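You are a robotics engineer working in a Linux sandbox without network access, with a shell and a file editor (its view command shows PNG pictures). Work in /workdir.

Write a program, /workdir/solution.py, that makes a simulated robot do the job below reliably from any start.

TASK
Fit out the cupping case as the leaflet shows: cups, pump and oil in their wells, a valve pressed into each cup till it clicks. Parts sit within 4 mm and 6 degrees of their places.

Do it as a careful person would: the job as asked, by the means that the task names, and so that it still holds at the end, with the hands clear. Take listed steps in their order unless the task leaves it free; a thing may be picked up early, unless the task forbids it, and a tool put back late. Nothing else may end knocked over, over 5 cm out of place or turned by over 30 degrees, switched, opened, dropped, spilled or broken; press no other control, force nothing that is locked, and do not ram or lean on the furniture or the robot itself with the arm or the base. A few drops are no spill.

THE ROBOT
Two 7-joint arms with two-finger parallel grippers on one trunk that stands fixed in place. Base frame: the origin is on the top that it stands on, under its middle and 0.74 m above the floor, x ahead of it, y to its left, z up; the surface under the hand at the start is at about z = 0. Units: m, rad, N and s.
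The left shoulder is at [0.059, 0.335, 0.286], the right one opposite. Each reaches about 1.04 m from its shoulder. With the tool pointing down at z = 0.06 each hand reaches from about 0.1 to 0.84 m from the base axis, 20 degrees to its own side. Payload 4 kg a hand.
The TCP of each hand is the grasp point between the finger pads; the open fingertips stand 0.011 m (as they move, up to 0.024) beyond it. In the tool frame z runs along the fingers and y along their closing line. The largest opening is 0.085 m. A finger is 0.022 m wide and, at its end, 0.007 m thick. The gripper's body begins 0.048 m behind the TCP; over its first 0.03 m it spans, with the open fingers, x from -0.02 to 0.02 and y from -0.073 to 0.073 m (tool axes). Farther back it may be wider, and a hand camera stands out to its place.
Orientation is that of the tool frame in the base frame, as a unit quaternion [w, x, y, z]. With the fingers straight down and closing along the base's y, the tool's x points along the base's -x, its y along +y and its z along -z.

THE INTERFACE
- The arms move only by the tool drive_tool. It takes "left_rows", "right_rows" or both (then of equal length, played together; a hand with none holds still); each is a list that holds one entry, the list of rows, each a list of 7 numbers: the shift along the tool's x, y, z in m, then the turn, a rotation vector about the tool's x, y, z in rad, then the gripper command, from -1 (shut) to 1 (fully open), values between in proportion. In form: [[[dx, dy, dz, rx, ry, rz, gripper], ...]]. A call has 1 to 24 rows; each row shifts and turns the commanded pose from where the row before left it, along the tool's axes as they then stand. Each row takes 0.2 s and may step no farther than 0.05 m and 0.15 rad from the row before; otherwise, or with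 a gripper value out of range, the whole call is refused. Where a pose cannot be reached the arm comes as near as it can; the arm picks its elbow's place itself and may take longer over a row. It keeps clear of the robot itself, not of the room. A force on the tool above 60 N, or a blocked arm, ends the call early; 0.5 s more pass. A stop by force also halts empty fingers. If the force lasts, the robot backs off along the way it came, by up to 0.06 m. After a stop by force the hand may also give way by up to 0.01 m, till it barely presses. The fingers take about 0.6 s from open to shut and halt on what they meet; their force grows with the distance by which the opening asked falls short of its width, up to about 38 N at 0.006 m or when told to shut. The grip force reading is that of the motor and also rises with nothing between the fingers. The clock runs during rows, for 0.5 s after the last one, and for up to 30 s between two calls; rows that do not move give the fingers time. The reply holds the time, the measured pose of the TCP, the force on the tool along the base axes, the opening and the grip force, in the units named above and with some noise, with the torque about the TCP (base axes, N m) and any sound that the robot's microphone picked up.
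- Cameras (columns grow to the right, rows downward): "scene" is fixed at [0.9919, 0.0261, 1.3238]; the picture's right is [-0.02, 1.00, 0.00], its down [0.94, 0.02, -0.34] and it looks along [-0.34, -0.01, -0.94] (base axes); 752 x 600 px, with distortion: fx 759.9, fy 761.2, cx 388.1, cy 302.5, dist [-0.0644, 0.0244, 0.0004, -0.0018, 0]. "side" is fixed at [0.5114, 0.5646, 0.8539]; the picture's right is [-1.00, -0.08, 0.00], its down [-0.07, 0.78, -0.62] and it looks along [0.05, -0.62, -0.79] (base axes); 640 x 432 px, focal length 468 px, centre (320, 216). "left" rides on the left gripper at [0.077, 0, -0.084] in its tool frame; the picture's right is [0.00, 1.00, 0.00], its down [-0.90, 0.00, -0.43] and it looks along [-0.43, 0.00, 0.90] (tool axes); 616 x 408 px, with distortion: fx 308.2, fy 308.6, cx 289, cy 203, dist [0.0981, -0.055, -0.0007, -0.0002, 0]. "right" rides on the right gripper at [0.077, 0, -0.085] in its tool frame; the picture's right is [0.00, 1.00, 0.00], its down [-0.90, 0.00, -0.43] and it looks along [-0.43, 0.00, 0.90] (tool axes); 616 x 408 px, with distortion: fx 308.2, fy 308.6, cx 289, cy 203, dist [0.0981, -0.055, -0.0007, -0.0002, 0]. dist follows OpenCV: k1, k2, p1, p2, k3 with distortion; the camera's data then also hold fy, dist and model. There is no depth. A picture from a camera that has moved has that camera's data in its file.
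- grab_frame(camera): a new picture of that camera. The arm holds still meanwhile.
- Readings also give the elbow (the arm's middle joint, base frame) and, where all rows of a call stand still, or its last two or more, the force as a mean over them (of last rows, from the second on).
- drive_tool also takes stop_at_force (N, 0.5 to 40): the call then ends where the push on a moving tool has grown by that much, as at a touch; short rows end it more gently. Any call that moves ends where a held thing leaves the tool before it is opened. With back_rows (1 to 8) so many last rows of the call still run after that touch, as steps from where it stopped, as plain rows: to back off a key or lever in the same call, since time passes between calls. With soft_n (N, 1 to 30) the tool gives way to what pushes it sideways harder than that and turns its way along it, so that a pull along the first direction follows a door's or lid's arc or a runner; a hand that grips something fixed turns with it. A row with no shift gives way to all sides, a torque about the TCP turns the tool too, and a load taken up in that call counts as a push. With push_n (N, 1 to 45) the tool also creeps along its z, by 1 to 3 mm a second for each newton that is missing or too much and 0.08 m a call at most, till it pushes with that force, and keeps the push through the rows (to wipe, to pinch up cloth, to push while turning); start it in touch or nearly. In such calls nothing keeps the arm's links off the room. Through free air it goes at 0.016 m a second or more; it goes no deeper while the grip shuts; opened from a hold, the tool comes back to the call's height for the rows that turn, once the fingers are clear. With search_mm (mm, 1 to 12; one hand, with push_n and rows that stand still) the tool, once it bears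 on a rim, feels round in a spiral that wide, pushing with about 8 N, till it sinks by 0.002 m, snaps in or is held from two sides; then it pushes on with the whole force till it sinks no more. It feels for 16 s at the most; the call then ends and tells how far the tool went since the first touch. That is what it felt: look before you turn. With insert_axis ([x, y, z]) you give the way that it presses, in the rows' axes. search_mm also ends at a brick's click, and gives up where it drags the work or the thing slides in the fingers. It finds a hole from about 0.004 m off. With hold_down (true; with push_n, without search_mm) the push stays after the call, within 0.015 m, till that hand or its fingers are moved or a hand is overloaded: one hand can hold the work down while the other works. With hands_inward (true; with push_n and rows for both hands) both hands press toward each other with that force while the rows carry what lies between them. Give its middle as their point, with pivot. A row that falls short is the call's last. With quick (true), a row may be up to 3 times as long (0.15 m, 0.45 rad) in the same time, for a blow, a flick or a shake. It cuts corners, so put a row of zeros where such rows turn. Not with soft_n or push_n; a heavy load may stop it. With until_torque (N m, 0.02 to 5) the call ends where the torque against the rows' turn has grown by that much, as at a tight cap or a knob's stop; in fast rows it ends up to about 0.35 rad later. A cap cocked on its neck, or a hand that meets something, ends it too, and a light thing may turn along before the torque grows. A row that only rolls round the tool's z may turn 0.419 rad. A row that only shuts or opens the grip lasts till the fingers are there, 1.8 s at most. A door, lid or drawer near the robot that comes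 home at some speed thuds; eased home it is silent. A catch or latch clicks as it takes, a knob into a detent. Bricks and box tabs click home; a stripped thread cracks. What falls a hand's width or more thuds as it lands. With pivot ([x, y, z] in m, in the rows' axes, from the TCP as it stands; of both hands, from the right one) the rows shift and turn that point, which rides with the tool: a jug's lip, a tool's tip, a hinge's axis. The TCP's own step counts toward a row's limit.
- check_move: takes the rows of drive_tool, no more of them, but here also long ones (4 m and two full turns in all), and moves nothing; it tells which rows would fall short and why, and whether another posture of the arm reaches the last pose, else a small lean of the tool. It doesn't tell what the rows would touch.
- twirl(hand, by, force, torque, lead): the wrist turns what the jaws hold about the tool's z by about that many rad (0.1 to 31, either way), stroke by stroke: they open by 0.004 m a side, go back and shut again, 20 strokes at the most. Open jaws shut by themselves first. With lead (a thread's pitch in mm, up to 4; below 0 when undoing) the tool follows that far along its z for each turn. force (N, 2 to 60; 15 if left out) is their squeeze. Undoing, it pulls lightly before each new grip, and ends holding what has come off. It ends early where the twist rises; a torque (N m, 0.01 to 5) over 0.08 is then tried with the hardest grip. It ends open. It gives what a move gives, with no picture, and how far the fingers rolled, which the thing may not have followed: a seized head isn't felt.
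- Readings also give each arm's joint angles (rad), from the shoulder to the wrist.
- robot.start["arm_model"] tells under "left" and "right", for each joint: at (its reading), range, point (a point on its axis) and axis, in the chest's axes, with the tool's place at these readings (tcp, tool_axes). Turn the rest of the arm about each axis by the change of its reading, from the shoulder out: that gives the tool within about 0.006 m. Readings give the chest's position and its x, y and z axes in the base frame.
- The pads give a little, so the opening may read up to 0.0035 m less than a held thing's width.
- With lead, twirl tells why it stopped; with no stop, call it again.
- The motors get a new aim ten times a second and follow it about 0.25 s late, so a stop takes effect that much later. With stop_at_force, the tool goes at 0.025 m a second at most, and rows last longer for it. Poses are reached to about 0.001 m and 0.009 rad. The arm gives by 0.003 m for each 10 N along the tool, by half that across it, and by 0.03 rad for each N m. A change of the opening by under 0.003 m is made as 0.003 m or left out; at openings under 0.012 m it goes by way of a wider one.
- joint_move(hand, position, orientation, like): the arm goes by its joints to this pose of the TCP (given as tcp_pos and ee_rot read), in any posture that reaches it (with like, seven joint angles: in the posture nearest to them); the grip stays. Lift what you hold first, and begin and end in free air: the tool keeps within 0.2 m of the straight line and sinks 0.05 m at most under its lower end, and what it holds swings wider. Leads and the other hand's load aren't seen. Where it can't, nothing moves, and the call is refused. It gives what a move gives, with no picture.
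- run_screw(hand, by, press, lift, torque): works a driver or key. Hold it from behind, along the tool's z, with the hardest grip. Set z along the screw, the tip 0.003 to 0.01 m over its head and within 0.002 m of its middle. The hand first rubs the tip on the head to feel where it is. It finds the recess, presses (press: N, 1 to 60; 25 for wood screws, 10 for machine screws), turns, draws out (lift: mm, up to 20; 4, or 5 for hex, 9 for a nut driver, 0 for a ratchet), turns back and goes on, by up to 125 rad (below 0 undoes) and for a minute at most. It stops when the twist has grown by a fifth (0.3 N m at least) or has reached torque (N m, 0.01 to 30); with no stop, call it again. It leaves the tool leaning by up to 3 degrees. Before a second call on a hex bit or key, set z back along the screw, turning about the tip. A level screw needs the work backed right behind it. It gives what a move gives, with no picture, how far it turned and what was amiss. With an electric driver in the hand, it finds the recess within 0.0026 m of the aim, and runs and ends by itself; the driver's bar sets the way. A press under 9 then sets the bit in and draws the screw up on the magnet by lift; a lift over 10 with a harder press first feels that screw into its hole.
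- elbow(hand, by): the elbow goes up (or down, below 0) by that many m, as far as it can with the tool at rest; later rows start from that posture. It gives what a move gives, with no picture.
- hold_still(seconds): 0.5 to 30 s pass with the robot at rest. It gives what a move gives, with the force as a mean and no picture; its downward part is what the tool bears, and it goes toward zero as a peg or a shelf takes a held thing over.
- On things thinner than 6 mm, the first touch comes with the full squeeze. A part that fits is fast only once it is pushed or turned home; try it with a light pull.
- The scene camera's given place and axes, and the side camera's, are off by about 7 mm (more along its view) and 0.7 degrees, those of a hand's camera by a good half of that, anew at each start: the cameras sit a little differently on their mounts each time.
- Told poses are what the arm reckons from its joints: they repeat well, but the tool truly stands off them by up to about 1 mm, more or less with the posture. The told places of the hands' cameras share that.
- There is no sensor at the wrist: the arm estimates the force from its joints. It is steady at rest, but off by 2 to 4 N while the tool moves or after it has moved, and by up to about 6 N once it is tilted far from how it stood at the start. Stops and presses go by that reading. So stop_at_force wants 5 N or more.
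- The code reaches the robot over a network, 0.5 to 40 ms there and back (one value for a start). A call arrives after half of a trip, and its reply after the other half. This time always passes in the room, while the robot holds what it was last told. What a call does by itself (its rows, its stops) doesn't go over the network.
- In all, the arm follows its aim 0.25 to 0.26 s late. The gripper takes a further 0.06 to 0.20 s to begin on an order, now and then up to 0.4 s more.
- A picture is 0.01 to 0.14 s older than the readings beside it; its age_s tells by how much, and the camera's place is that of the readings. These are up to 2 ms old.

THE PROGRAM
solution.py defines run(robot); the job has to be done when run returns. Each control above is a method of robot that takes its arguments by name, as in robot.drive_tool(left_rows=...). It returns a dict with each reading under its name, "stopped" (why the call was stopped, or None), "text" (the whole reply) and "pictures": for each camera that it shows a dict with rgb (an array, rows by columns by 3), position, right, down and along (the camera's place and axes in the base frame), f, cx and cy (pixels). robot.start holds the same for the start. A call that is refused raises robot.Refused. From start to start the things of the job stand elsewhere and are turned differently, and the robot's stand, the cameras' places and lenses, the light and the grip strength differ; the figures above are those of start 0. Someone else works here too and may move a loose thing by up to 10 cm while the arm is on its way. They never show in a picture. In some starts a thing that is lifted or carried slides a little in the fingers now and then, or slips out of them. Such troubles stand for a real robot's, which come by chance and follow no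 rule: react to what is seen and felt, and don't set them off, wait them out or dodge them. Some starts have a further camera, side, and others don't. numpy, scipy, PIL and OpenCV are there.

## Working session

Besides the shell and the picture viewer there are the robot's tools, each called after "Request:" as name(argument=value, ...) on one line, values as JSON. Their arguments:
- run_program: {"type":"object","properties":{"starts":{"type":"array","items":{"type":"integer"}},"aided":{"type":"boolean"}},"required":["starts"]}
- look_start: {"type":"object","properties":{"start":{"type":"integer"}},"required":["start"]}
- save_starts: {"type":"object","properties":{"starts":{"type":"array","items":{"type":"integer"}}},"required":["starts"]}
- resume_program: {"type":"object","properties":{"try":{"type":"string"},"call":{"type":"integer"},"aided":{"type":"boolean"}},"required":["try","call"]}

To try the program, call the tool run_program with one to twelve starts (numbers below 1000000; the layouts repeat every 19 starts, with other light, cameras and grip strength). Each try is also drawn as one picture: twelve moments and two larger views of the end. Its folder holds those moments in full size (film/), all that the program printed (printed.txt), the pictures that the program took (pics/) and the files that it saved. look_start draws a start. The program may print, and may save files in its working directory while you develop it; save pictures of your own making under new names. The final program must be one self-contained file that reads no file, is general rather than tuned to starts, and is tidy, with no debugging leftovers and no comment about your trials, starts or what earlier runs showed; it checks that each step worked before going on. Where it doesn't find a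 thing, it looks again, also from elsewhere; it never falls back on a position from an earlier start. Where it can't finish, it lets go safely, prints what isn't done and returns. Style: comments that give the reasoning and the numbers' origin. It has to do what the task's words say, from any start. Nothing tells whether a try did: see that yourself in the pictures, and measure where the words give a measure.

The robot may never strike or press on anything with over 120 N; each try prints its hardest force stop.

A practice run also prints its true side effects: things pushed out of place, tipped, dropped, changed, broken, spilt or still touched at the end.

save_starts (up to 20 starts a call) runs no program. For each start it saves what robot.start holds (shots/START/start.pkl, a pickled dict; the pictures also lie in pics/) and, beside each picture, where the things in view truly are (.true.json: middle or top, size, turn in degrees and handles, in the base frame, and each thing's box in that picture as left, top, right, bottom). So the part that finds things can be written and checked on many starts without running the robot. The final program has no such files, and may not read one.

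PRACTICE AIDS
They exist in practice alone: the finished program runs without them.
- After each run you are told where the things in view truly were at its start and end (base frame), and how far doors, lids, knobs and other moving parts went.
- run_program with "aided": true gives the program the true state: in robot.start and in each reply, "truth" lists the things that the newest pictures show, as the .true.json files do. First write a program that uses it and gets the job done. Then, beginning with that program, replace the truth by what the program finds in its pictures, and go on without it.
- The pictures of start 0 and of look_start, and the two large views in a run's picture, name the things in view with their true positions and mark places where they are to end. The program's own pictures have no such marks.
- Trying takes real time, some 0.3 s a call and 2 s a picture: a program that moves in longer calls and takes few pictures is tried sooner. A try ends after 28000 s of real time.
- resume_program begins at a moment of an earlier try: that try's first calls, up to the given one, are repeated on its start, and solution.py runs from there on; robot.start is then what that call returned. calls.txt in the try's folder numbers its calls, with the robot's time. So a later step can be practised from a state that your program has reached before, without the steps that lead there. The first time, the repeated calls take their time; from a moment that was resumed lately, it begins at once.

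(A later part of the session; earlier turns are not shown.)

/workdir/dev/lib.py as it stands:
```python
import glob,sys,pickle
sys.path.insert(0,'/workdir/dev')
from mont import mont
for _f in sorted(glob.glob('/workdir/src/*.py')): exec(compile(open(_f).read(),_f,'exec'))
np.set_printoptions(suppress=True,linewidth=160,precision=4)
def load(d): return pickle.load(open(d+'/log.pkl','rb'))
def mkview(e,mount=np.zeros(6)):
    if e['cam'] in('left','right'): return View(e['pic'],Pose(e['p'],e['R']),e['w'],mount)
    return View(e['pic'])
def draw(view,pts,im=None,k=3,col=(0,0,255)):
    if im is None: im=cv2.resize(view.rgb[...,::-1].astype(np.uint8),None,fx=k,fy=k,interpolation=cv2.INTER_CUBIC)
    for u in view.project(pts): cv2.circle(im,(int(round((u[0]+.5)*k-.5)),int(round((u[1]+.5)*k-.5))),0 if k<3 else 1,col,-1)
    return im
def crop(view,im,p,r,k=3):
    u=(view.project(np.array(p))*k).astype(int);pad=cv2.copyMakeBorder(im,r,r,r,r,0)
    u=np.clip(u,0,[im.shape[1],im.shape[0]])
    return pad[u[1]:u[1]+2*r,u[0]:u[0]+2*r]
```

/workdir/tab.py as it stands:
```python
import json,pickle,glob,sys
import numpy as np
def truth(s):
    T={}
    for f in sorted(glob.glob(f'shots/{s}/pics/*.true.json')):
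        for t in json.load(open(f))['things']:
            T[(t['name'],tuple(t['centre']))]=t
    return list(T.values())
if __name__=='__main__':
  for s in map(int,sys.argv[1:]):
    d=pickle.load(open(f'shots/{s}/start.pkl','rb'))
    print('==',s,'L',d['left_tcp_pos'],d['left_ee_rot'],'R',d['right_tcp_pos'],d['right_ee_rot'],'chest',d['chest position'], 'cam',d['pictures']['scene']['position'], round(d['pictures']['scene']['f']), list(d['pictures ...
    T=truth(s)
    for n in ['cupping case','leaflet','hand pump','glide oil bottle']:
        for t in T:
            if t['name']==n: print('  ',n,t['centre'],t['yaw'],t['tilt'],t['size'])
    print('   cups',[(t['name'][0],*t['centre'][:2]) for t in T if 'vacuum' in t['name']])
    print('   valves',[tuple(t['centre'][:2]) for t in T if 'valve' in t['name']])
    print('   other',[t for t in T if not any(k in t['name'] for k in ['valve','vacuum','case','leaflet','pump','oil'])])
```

View /workdir/v/a.png

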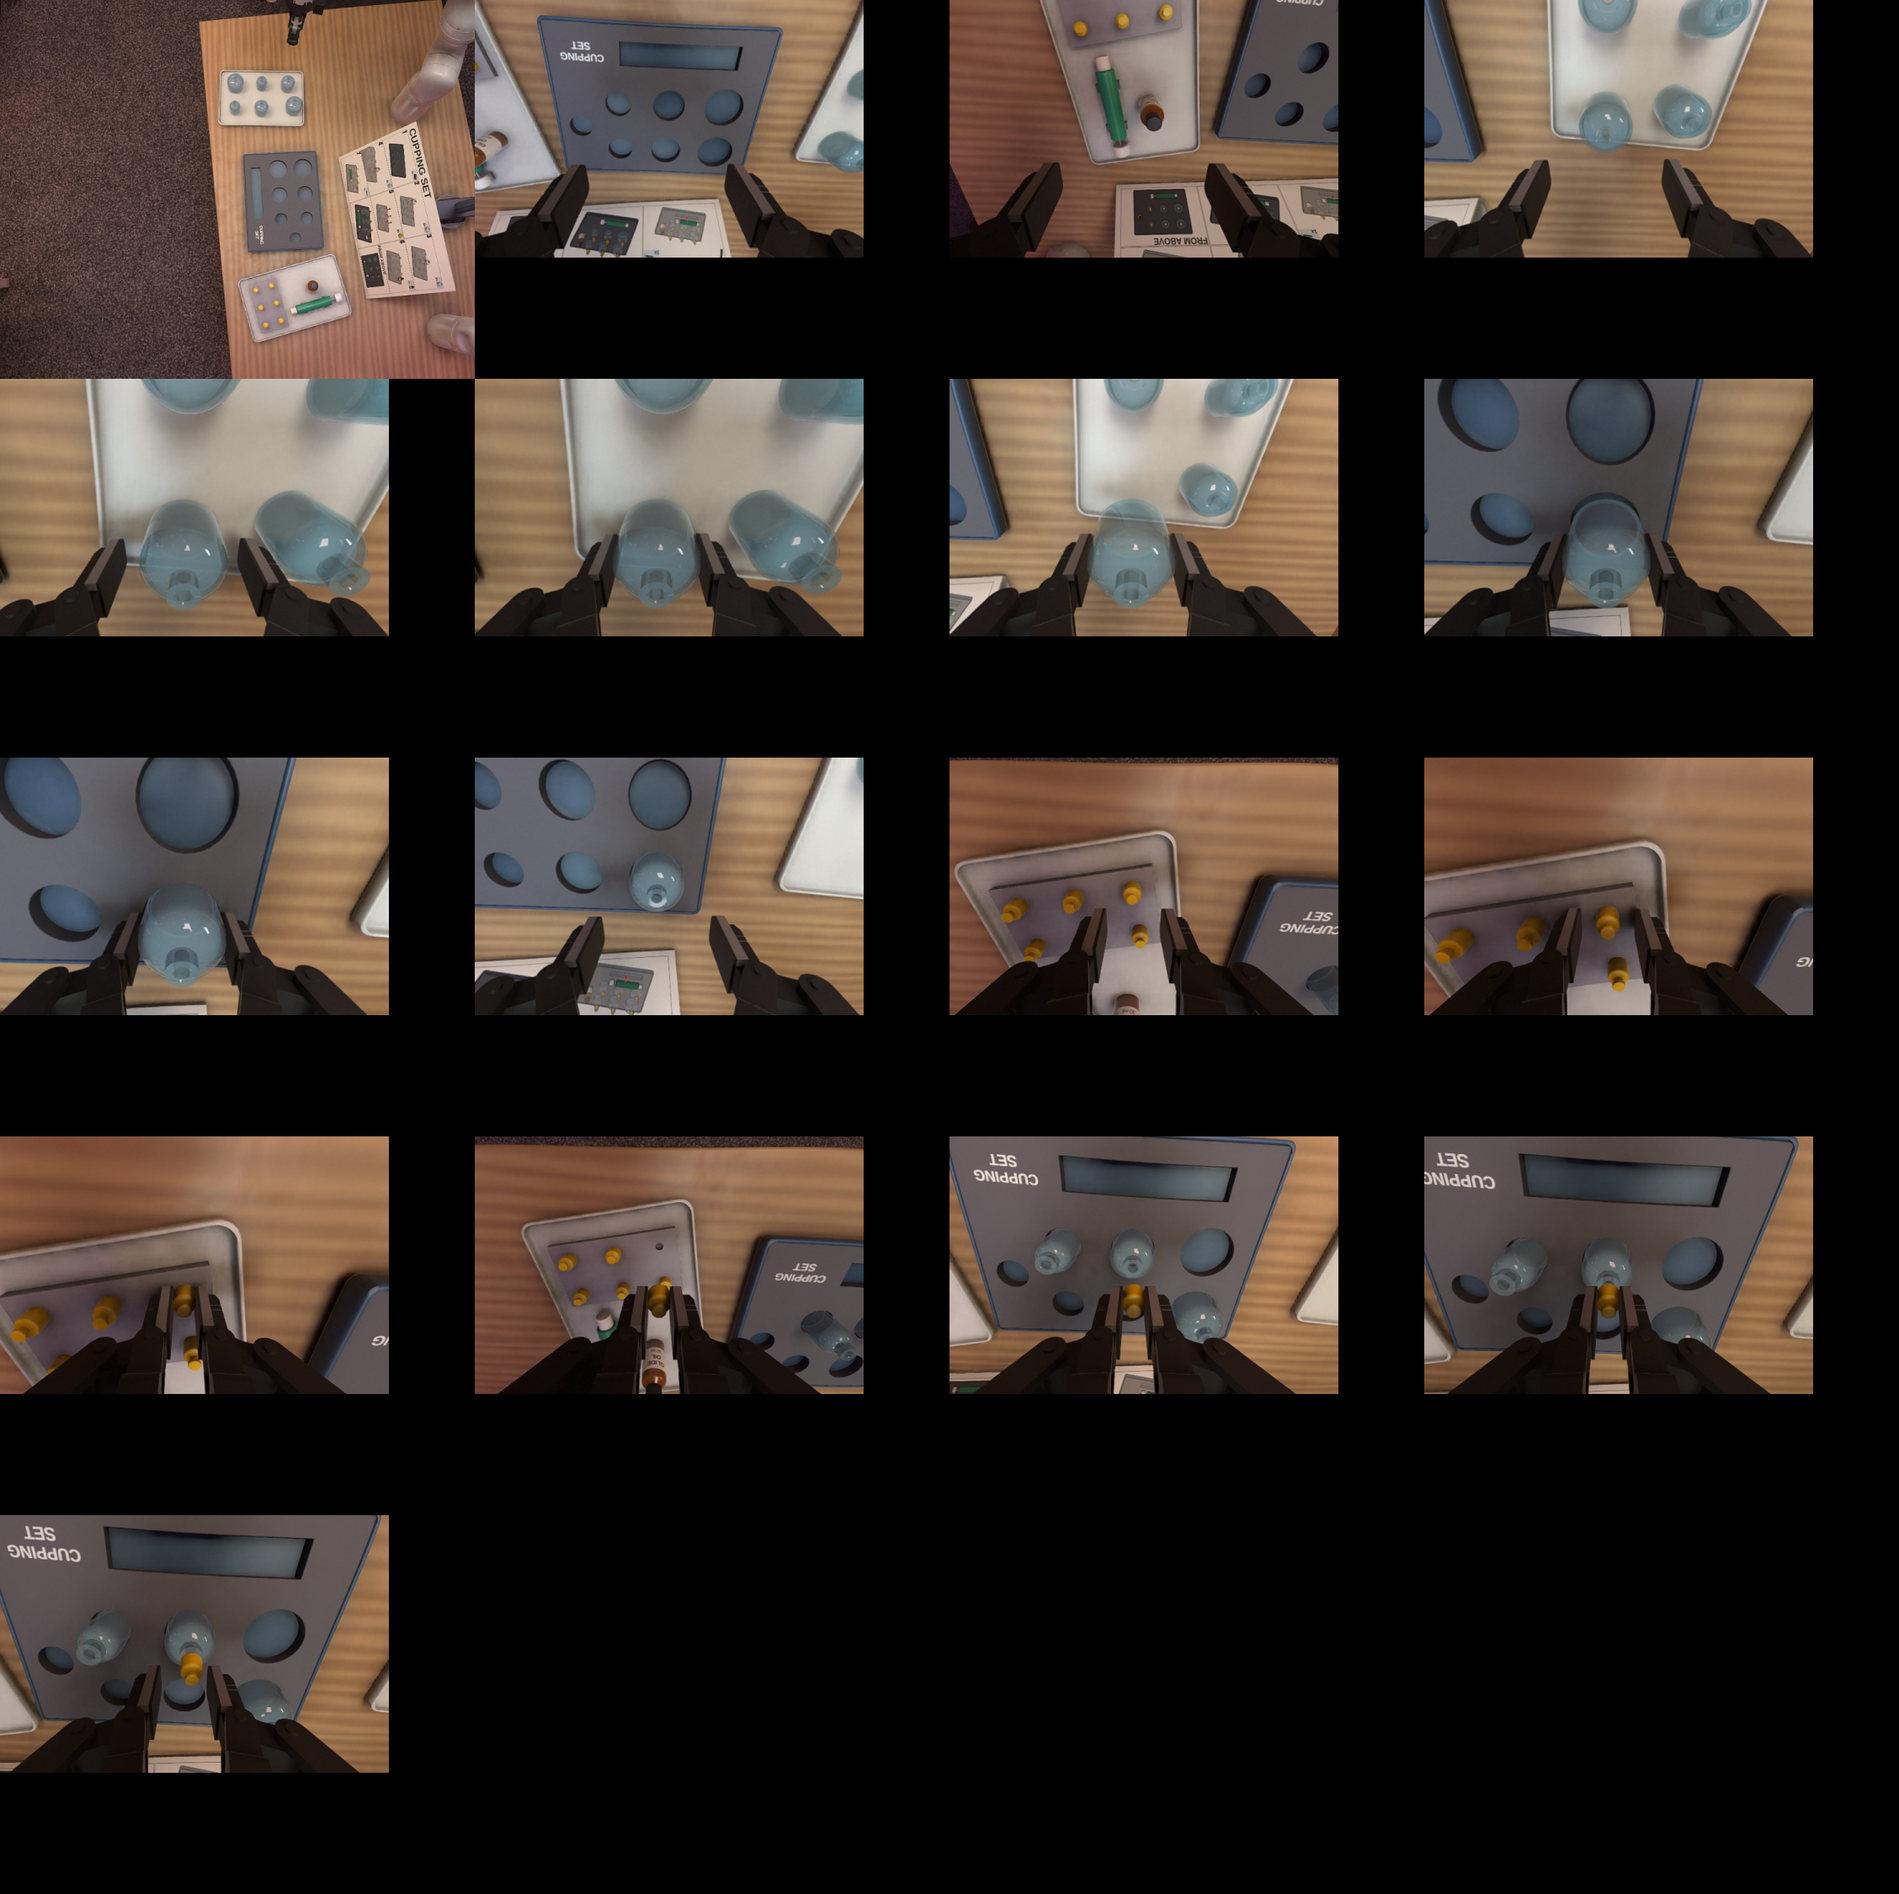

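```bash
cd /workdir && cat > /tmp/a.py <<'E'
import pickle,numpy as np,sys
sys.path.insert(0,'/workdir')
from tab import truth
d=pickle.load(open('shots/0/start.pkl','rb'))
print(d['arm_model']['left'])
W=[(-.094,.0665),(-.094,-.0075),(-.016,.0665),(-.016,-.0075),(.056,.0665),(.056,-.0075),(.112,.0295),(-.025,-.0736)]
for s in range(19):
    T=truth(s)+truth(s+19)
    g=lambda n:[t for t in T if n in t['name']]
    c=g('case')[0];a=np.radians(c['yaw']);R=np.array([[np.cos(a),-np.sin(a)],[np.sin(a),np.cos(a)]])
    w=np.array(W)@R.T+c['centre'][:2]
    dl=lambda p:np.linalg.norm(np.array(p)[...,:2]-[.06,.335],axis=-1);dr=lambda p:np.linalg.norm(np.array(p)[...,:2]-[.06,-.335],axis=-1)
    v=[t['centre'] for t in g('cup valve')];cu=[t['centre'] for t in g('vacuum')];p=g('pump')[0];b=g('oil')[0]
    print(s,'wells L %.2f-%.2f R %.2f-%.2f'%(dl(w).min(),dl(w).max(),dr(w).min(),dr(w).max()),'valves L %.2f-%.2f R %.2f-%.2f'%(dl(v).min(),dl(v).max(),dr(v).min(),dr(v).max()),'cups R %.2f-%.2f'%(dr(cu).min(),dr(cu).max()),'pump L %.2f R %.2f'%(dl(p['centre']),dr(p['centre'])),p['centre'][:2],p['yaw'],'case',c['yaw'],'oil L %.2f'%dl(b['centre']))
E
python3 /tmp/a.py
```

```text
{'at': [-0.17506, 0.23667, -0.67492, 1.59436, 0.15045, 1.36345, 2.62375], 'range': [[-3.05433, 3.05433], [-2.19911, 2.19911], [-3.05433, 3.05433], [0.03491, 2.53073], [-3.05433, 3.05433], [-2.04204, 2.04204], [-3.05433, 3.05433]], 'point': [[0.06, 0.33, -0.1283], [0.0591, 0.3353, 0.0], [0.1065, 0.3502, 0.2046], [0.1522, 0.3532, 0.41], [0.3265, 0.2467, 0.368], [0.4165, 0.1953, 0.3462], [0.4164, 0.1952, 0.1787]], 'axis': [[0.0, 0.0, -1.0], [-0.1742, 0.9847, 0.0], [0.2309, 0.0408, 0.9721], [0.4621, 0.8746, -0.1465], [0.8505, -0.4839, -0.2059], [0.4945, 0.8692, 0.0002], [0.0, 0.0003, -1.0]], 'slides': [False, False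, False, False, False, False, False], 'tcp': [0.4164, 0.1953, 0.0367], 'tool_axes': [[-1.0, -0.0006, 0.0], [-0.0006, 1.0, 0.0003], [0.0, 0.0003, -1.0]]}
0 wells L 0.45-0.66 R 0.44-0.60 valves L 0.23-0.34 R 0.58-0.65 cups R 0.46-0.74 pump L 0.24 R 0.51 [0.208, 0.15] -135.0 case -31.0 oil L 0.28
1 wells L 0.46-0.66 R 0.40-0.55 valves L 0.23-0.34 R 0.60-0.66 cups R 0.48-0.74 pump L 0.24 R 0.51 [0.216, 0.154] -128.0 case -43.0 oil L 0.33
2 wells L 0.50-0.66 R 0.38-0.53 valves L 0.46-0.55 R 0.68-0.78 cups R 0.35-0.53 pump L 0.37 R 0.66 [0.414, 0.218] -170.0 case 87.0 oil L 0.40
3 wells L 0.44-0.64 R 0.53-0.70 valves L 0.51-0.56 R 0.78-0.88 cups R 0.38-0.55 pump L 0.40 R 0.81 [0.458, 0.375] -180.0 case -7.0 oil L 0.46
4 wells L 0.42-0.63 R 0.43-0.57 valves L 0.22-0.33 R 0.62-0.68 cups R 0.48-0.74 pump L 0.23 R 0.53 [0.222, 0.168] -125.0 case 131.0 oil L 0.35
5 wells L 0.42-0.58 R 0.39-0.59 valves L 0.18-0.29 R 0.56-0.65 cups R 0.48-0.66 pump L 0.18 R 0.52 [0.149, 0.173] -138.0 case -115.0 oil L 0.26
6 wells L 0.45-0.65 R 0.44-0.60 valves L 0.45-0.50 R 0.72-0.83 cups R 0.24-0.51 pump L 0.34 R 0.73 [0.399, 0.31] -178.0 case 166.0 oil L 0.30
7 wells L 0.38-0.58 R 0.40-0.54 valves L 0.18-0.29 R 0.55-0.64 cups R 0.50-0.66 pump L 0.19 R 0.50 [0.146, 0.162] -138.0 case 129.0 oil L 0.25
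8 wells L 0.41-0.58 R 0.46-0.67 valves L 0.46-0.52 R 0.74-0.85 cups R 0.34-0.51 pump L 0.36 R 0.74 [0.418, 0.318] -178.0 case 16.0 oil L 0.32
9 wells L 0.30-0.51 R 0.47-0.61 valves L 0.13-0.23 R 0.61-0.70 cups R 0.49-0.67 pump L 0.12 R 0.57 [0.121, 0.229] -135.0 case 138.0 oil L 0.21
10 wells L 0.56-0.74 R 0.37-0.56 valves L 0.49-0.55 R 0.63-0.74 cups R 0.35-0.51 pump L 0.38 R 0.65 [0.421, 0.202] 171.0 case 168.0 oil L 0.38
11 wells L 0.50-0.65 R 0.45-0.65 valves L 0.23-0.34 R 0.59-0.65 cups R 0.56-0.74 pump L 0.26 R 0.50 [0.225, 0.132] -123.0 case 37.0 oil L 0.32
12 wells L 0.40-0.54 R 0.36-0.57 valves L 0.12-0.22 R 0.59-0.67 cups R 0.46-0.64 pump L 0.14 R 0.54 [0.106, 0.2] -133.0 case 45.0 oil L 0.29
13 wells L 0.47-0.63 R 0.42-0.61 valves L 0.23-0.34 R 0.58-0.66 cups R 0.55-0.74 pump L 0.23 R 0.51 [0.207, 0.158] -136.0 case 74.0 oil L 0.30
14 wells L 0.40-0.58 R 0.40-0.56 valves L 0.47-0.53 R 0.75-0.85 cups R 0.29-0.47 pump L 0.36 R 0.75 [0.421, 0.318] -175.0 case 96.0 oil L 0.34
15 wells L 0.48-0.64 R 0.40-0.61 valves L 0.25-0.36 R 0.56-0.65 cups R 0.58-0.75 pump L 0.23 R 0.51 [0.209, 0.157] -146.0 case -146.0 oil L 0.32
16 wells L 0.44-0.64 R 0.41-0.56 valves L 0.22-0.32 R 0.60-0.66 cups R 0.54-0.72 pump L 0.23 R 0.51 [0.207, 0.157] -128.0 case 134.0 oil L 0.30
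17 wells L 0.44-0.60 R 0.45-0.65 valves L 0.23-0.34 R 0.58-0.65 cups R 0.48-0.70 pump L 0.24 R 0.51 [0.208, 0.15] -135.0 case 15.0 oil L 0.30
18 wells L 0.43-0.63 R 0.44-0.59 valves L 0.23-0.34 R 0.59-0.67 cups R 0.55-0.72 pump L 0.23 R 0.52 [0.212, 0.164] -134.0 case 138.0 oil L 0.33
```

```bash
cd /workdir && df -h . | tail -1; du -sh runs/007_start2; ls runs/007_start2 runs/007_start2/pics | head -30; head -c 1200 runs/007_start2/calls.txt; cat runs/007_start2/pics/$(ls runs/007_start2/pics | sed -n 12p | sed 's/\..*/.json/'); echo; tail -42 runs/008_start2/out.txt | cut -c1-170 | head -30; head -60 runs/008_start2/out.txt | cut -c1-170 | sed -n 8,40p
```

```text
/dev/vda        252G  1.9G   80G   3% /
58M	runs/007_start2
runs/007_start2:
calls.txt
film
film.png
log.pkl
out.txt
pics
printed.txt
solution.py

runs/007_start2/pics:
000_left.json
000_left.png
000_right.json
000_right.png
000_scene.json
000_scene.png
000_side.json
000_side.png
013_scene.json
013_scene.png
017_right.json
017_right.png
019_right.json
019_right.png
022_right.json
022_right.png
024_right.json
024_right.png
031_left.json
1 1.2 s drive_tool
2 1.9 s drive_tool
3 7.2 s drive_tool
4 8.2 s drive_tool
5 9.3 s drive_tool
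6 16.9 s joint_move
7 17.6 s drive_tool
8 23.0 s drive_tool
9 23.9 s drive_tool
10 23.9 s grab_frame
11 27.2 s drive_tool
12 29.1 s drive_tool
13 29.1 s grab_frame
14 31.4 s drive_tool
15 31.5 s grab_frame
16 35.6 s drive_tool
17 35.6 s grab_frame
18 38.0 s drive_tool
19 38.0 s grab_frame
20 40.7 s drive_tool
21 44.0 s drive_tool
22 48.1 s drive_tool
23 50.0 s drive_tool
24 50.0 s grab_frame
25 53.2 s drive_tool
26 53.3 s grab_frame
27 57.4 s drive_tool
28 57.4 s grab_frame
29 59.8 s drive_tool
30 59.8 s grab_frame
31 62.0 s drive_tool
32 62.1 s grab_frame
33 63.2 s drive_tool
34 63.2 s grab_frame
35 64.8 s drive_tool
36 64.8 s grab_frame
37 65.9 s drive_tool
38 65.9 s grab_frame
39 67.3 s drive_tool
40 67.3 s grab_frame
41 69.4 s drive_tool
42 71.9 s drive_tool
43 74.3 s drive_tool
44 74.3 s grab_frame
45 75.8 s drive_tool
46 75.9 s grab_frame
47 79.0 s drive_tool
48 79.0 s grab_frame
49 82.5 s drive_tool
50 82.5 s grab_frame
51 85.1 s drive_tool
52 86.0 s drive_tool
53 86.0 s grab_frame
54 87.0 s drive_tool
55 87.0 s grab_frame
56 88.7 s drive_tool
57 88.7 s grab_frame
58 89.7 s drive_t{"position": [0.5699, -0.0867, 0.2851], "right": [-0.0024, -1.0, -0.0013], "down": [-0.903, 0.0016, 0.4297], "along": [-0.4297, 0.0021, -0.903], "f": 308.2, "cx": 289.0, "cy": 203.0, "fy": 308.6, "dist": [0.0981, -0.055, -0.0007, -0.0002, 0], "model": "radial", "age_s": 0.033}
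left grip 0.03 0.0296 0.1 159.3
left [0.534 0.154 0.039] e [-0.1 -1.1 -0.6] [ 0.  0. -6.] F [-0.3  0.1  3.3] q [ 0.4  0.8  0.1  1.6 -0.1  0.7 -0.3] ez 0.58 t 160.4
left grip 0 0.015 33.5 162.1
left [0.534 0.154 0.13 ] e [-0.3 -0.1  0.3] [ 0. -2. -6.] F [ 0.   0.6 -0.3] q [ 0.4  0.6  0.1  1.6 -0.   0.9 -0.3] ez 0.62 t 163.4
   TRUE cup valve [0.533, 0.153, 0.109] 0 [0.096, 0.122]
left [ 0.405 -0.178  0.13 ] e [-1.9  0.3  0.1] [-4.  0. -4.] F [-0.3 -0.7  1.4] q [ 1.   0.9  0.1  1.1 -0.1  1.2 -0.9] ez 0.56 t 165.9
left [ 0.405 -0.178  0.104] e [-1.6  0.6 -0.4] [-4. -2. -4.] F [ 0.3 -1.6  1.8] q [ 1.   0.9  0.1  1.1 -0.1  1.1 -0.9] ez 0.55 t 166.8
   EXTRA {'the left tool went since the first touch': [0.0005, -0.0009, -0.0055], 'heard': 'snap', 'stopped in row 3 (left hand)': 'it sank and bears again, or is held fr
[ 0.4038 -0.1784  0.0943] [-0.4 -1.1  3.8] 179.7
   TRUE cup valve [0.403, -0.179, 0.073] 0 [0.06, 0.086]
left grip 0.03 0.0296 0.1 180.7
left [ 0.4038 -0.1783  0.12  ] e [ 0.2 -0.2 -0.4] [-2.  0.  0.] F [-0.9 -1.2  2.6] q [ 1.   0.9  0.1  1.1 -0.1  1.2 -0.9] ez 0.55 t 181.4
   TRUE cup valve [0.403, -0.179, 0.073] 0 [0.06, 0.086]
   TRUE large vacuum cup [0.403, -0.179, 0.038] 0 [0.009, 0.067]
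left grip 0.0 0.0 27.0 182.5
left [ 0.403 -0.178  0.118] e [-0.1 -0.5 -0.2] [-2.  0.  0.] F [-0.6 -1.9  2.8] q [ 1.   0.9  0.1  1.1 -0.1  1.2 -0.9] ez 0.55 t 183.3
left [ 0.403 -0.178  0.116] e [ 0.2 -0.4 -0.7] [-2.  0.  0.] F [-0.7 -1.5  3. ] q [ 1.   0.9  0.1  1.1 -0.1  1.2 -0.9] ez 0.55 t 184.2
   TRUE cup valve [0.403, -0.179, 0.073] 0 [0.06, 0.086]
left [ 0.403 -0.178  0.114] e [ 0.1 -0.6 -0.5] [-2.  2.  0.] F [ 0.  -1.5  2.5] q [ 1.   0.9  0.1  1.1 -0.1  1.2 -0.9] ez 0.55 t 185.1
   TRUE cup valve [0.403, -0.179, 0.073] 0 [0.06, 0.086]
left [ 0.403 -0.178  0.112] e [ 0.1 -0.5 -0.8] [-2.  0.  0.] F [-0.5 -1.   2.8] q [ 1.   0.9  0.1  1.1 -0.1  1.1 -0.9] ez 0.55 t 186.1
   TRUE cup valve [0.403, -0.179, 0.073] 0 [0.06, 0.086]
left [ 0.403 -0.178  0.11 ] e [ 0.3 -0.6  0.1] [-2.  0.  0.] F [-0.8 -0.8  2.7] q [ 1.   0.9  0.1  1.1 -0.1  1.1 -0.9] ez 0.55 t 187.0
   TRUE cup valve [0.403, -0.179, 0.073] 0 [0.06, 0.086]
left [ 0.403 -0.178  0.108] e [ 0.4 -0.7  1.9] [-6.  0.  0.] F [-1.3 -1.2  5.6] q [ 1.   0.9  0.1  1.1 -0.1  1.1 -0.9] ez 0.55 t 187.9
   TRUE cup valve [0.403, -0.179, 0.073] 0 [0.06, 0.086]
left [ 0.403 -0.178  0.106] e [ 0.4 -0.7  3.8] [-6.  0.  0.] F [-2.1  0.1  8.6] q [ 1.   0.9  0.1  1.1 -0.1  1.1 -0.9] ez 0.55 t 188.8
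   TRUE cup valve [0.403, -0.179, 0.073] 0 [0.06, 0.086]
left [ 0.403 -0.178  0.104] e [ 0.5 -0.8  5.8] [-6. -2.  0.] F [-2.7  1.1 11.5] q [ 1.   0.9  0.1  1.1 -0.1  1.1 -0.9] ez 0.55 t 189.8
   TRUE cup valve [0.403, -0.179, 0.073] 0 [0.06, 0.086]
left [ 0.481  -0.1035  0.102 ] e [-1.1 -0.5 -0.4] [ 0. -2. -6.] F [-1.2 -1.2  3. ] q [ 0.8  0.9  0.1  1.2 -0.1  1.1 -0.8] ez 0.55 t 143.1
   TRUE cup valve [0.479, -0.104, 0.08] 0 [0.067, 0.093]
left [ 0.481  -0.1035  0.1   ] e [-0.8 -0.6  0.8] [ 0. -2. -6.] F [-0.9 -1.3  4.3] q [ 0.8  0.9  0.1  1.2 -0.1  1.1 -0.8] ez 0.55 t 144.0
   TRUE cup valve [0.48, -0.104, 0.079] 0 [0.066, 0.092]
left [ 0.481  -0.1035  0.098 ] e [-0.5 -0.6  1.8] [-2. -4. -6.] F [-0.2 -1.5  6.5] q [ 0.8  0.9  0.1  1.2 -0.1  1.1 -0.8] ez 0.55 t 144.9
   TRUE cup valve [0.48, -0.104, 0.079] 3 [0.065, 0.092]
left [ 0.481  -0.1035  0.096 ] e [-0.5 -0.6  3.8] [-2. -6. -4.] F [-0.9 -0.6  9.6] q [ 0.8  0.9  0.1  1.2 -0.1  1.1 -0.8] ez 0.55 t 145.8
   TRUE cup valve [0.48, -0.104, 0.079] 3 [0.065, 0.092]
left [ 0.481  -0.1035  0.094 ] e [-0.5 -0.6  5.7] [-2. -6. -4.] F [-1.7  0.2 12.4] q [ 0.8  0.9  0.1  1.2 -0.1  1.1 -0.8] ez 0.55 t 146.8
   TRUE cup valve [0.48, -0.104, 0.079] 3 [0.065, 0.092]
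left [ 0.481  -0.1035  0.092 ] e [-0.4 -0.7  7.4] [-2. -6. -4.] F [-2.5  1.  15.3] q [ 0.8  0.9  0.1  1.2 -0.1  1.1 -0.8] ez 0.55 t 147.7
   TRUE cup valve [0.48, -0.104, 0.078] 3 [0.065, 0.092]
left [ 0.481  -0.1035  0.09  ] e [-0.3 -0.5  9.5] [-2. -6. -6.] F [-2.8  1.6 16.7] q [ 0.8  0.9  0.1  1.2 -0.1  1.1 -0.8] ez 0.55 t 148.6
   TRUE cup valve [0.48, -0.104, 0.078] 3 [0.065, 0.091]
left [ 0.481  -0.1035  0.088 ] e [-0.3 -0.9 10.5] [-2. -6. -4.] F [-3.1  1.8 19.6] q [ 0.8  0.9  0.1  1.2 -0.1  1.1 -0.8] ez 0.55 t 149.6
   TRUE cup valve [0.48, -0.105, 0.077] 3 [0.064, 0.09]
left [ 0.481  -0.1035  0.086 ] e [-0.2 -0.9 12.2] [-2. -6. -6.] F [-3.5  2.3 21.4] q [ 0.8  0.9  0.1  1.2 -0.1  1.1 -0.8] ez 0.55 t 150.5
   TRUE cup valve [0.48, -0.105, 0.077] 3 [0.063, 0.09]
left [ 0.481  -0.1035  0.084 ] e [-0.3 -0.6 13.3] [-4. -8. -6.] F [-4.6  1.9 24.1] q [ 0.8  0.9  0.1  1.2 -0.1  1.1 -0.8] ez 0.55 t 151.4
   TRUE cup valve [0.48, -0.105, 0.076] 3 [0.063, 0.089]
   EXTRA {'heard': 'snap'}
left [ 0.481  -0.1035  0.082 ] e [ 0.5 -0.7 12.3] [-2. -6. -6.] F [-3.3  2.7 21.3] q [ 0.8  0.9  0.1  1.2 -0.1  1.1 -0.8] ez 0.55 t 152.3
   TRUE cup valve [0.481, -0.105, 0.073] 1 [0.06, 0.086]
left [ 0.481  -0.1035  0.08  ] e [ 0.6 -0.7 14.2] [-4. -6. -4.] F [-3.3  3.1 24.3] q [ 0.8  0.9  0.1  1.2 -0.1  1.1 -0.8] ez 0.55 t 153.3
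   TRUE cup valve [0.481, -0.105, 0.073] 1 [0.06, 0.086]
left grip 0.03 0.0296 0.1 154.9
left [ 0.481  -0.1035  0.12  ] e [-1.1 -0.3 -0.7] [-2. -6. -4.] F [ 1.  -1.   1.6] q [ 0.8  0.9  0.1  1.2 -0.1  1.1 -0.8] ez 0.56 t 155.9
   TRUE cup valve [0.481, -0.104, 0.073] 0 [0.06, 0.086]
   TRUE medium vacuum cup [0.481, -0.104, 0.038] 0 [0.009, 0.067]
left grip 0.03 0.0296 0.1 159.3
left [0.534 0.154 0.039] e [-0.1 -1.1 -0.6] [ 0.  0. -6.] F [-0.3  0.1  3.3] q [ 0.4  0.8  0.1  1.6 -0.1  0.7 -0.3] ez 0.58 t 160.4
left grip 0 0.015 33.5 162.1
left [0.534 0.154 0.13 ] e [-0.3 -0.1  0.3] [ 0. -2. -6.] F [ 0.   0.6 -0.3] q [ 0.4  0.6  0.1  1.6 -0.   0.9 -0.3] ez 0.62 t 163.4
```

```bash
cd /workdir && cat dev/t1.py; grep -h -A3 'stopped in row' runs/008_start2/out.txt | head -3 | cut -c1-600; grep -h EXTRA runs/007_start2/out.txt | cut -c1-400 | head
```

```text
from lib import *
M={'left':np.array([-1.7,-1.5,3.2,1.7,-3.3,-11.1])*1e-3,'right':np.array([1.8,1,-.9,-.7,.4,6.1])*1e-3}
L=load('runs/007_start2')
def cup(R,h1=.036,h2=.049,rn=.0085): 
    return [[(0,R)]+[(h1+(h2-h1)*np.sin(a),rn+(R-rn)*np.cos(a)) for a in np.linspace(0,np.pi/2,6)],[(h2,rn),(.058,rn)]]
T=L[0]['truth'];out=[]
VAL=[[(.007,.0075),(.018,.0075),(.0195,.006)],[(.019,.004),(.026,.0045)]]
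BOT=[[(0,.015),(.05,.015),(.057,.009)],[(.059,.0095),(.075,.0095)]]
V=[e for e in L if e['tag']=='things']
for e,key,p in ((V[6],'small',(0.584,-0.383)),(V[7],'large',(.574,-.462)),(V[8],'medium',(.504,-.373)),(V[2],'oil',(.421,.166)),(V[3],'cup valve',(.578,.161)),(V[1],'oil',(.421,.166)),(V[1],'pump',(.414,.218))):
    v=mkview(e,M[e['cam']]);t=min([t for t in T if key in t['name']],key=lambda t:apart(t['centre'],p))
    sh={'oil':BOT,'cup valve':VAL,'pump':[[(-.075,.01),(-.055,.01)],[(-.055,.013),(.05,.013)],[(.06,.013),(.075,.013)]]}.get(key) or cup(t['size'][0]/2)
    pose=Pose([*t['centre'][:2],t['foot_top_z'][0]]) if key!='pump' else Pose.along(t['centre'],level(np.radians(t['yaw'])))
    P,D=outline(v,sh,pose,3)
    out.append(crop(v,draw(v,pose.apply(P)),t['centre'],240))
e=[e for e in L if e['tag']=='vheld'][0];v=mkview(e,M['left']);im=v.rgb[...,::-1].astype(np.uint8).copy();im[v.free==0,2]+=60;out.append(cv2.resize(im,None,fx=.78,fy=.78))
e=V[0];v=mkview(e,M['left']);im=v.rgb[...,::-1].astype(np.uint8).copy();im[v.free==0,2]+=60;out[-1]=np.vstack([out[-1][120:],cv2.resize(im,None,fx=.78,fy=.78)[120:]])
mont(out,4,'v/a.png',0.9)
   EXTRA {'the left tool went since the first touch': [0.0005, -0.0009, -0.0055], 'heard': 'snap', 'stopped in row 3 (left hand)': 'it sank and bears again, or is held from two sides; the commanded pose is now the measured one'}
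[ 0.4038 -0.1784  0.0943] [-0.4 -1.1  3.8] 179.7
   TRUE cup valve [0.403, -0.179, 0.073] 0 [0.06, 0.086]
   EXTRA {'stopped in row 6 (right hand)': "the force on the tool changed by as much as was asked; the commanded pose now lies on the row's line, as far along as the tool got"}
   EXTRA {'stopped in row 6 (right hand)': "the force on the tool changed by as much as was asked; the commanded pose now lies on the row's line, as far along as the tool got"}
   EXTRA {'stopped in row 6 (right hand)': "the force on the tool changed by as much as was asked; the commanded pose now lies on the row's line, as far along as the tool got"}
```

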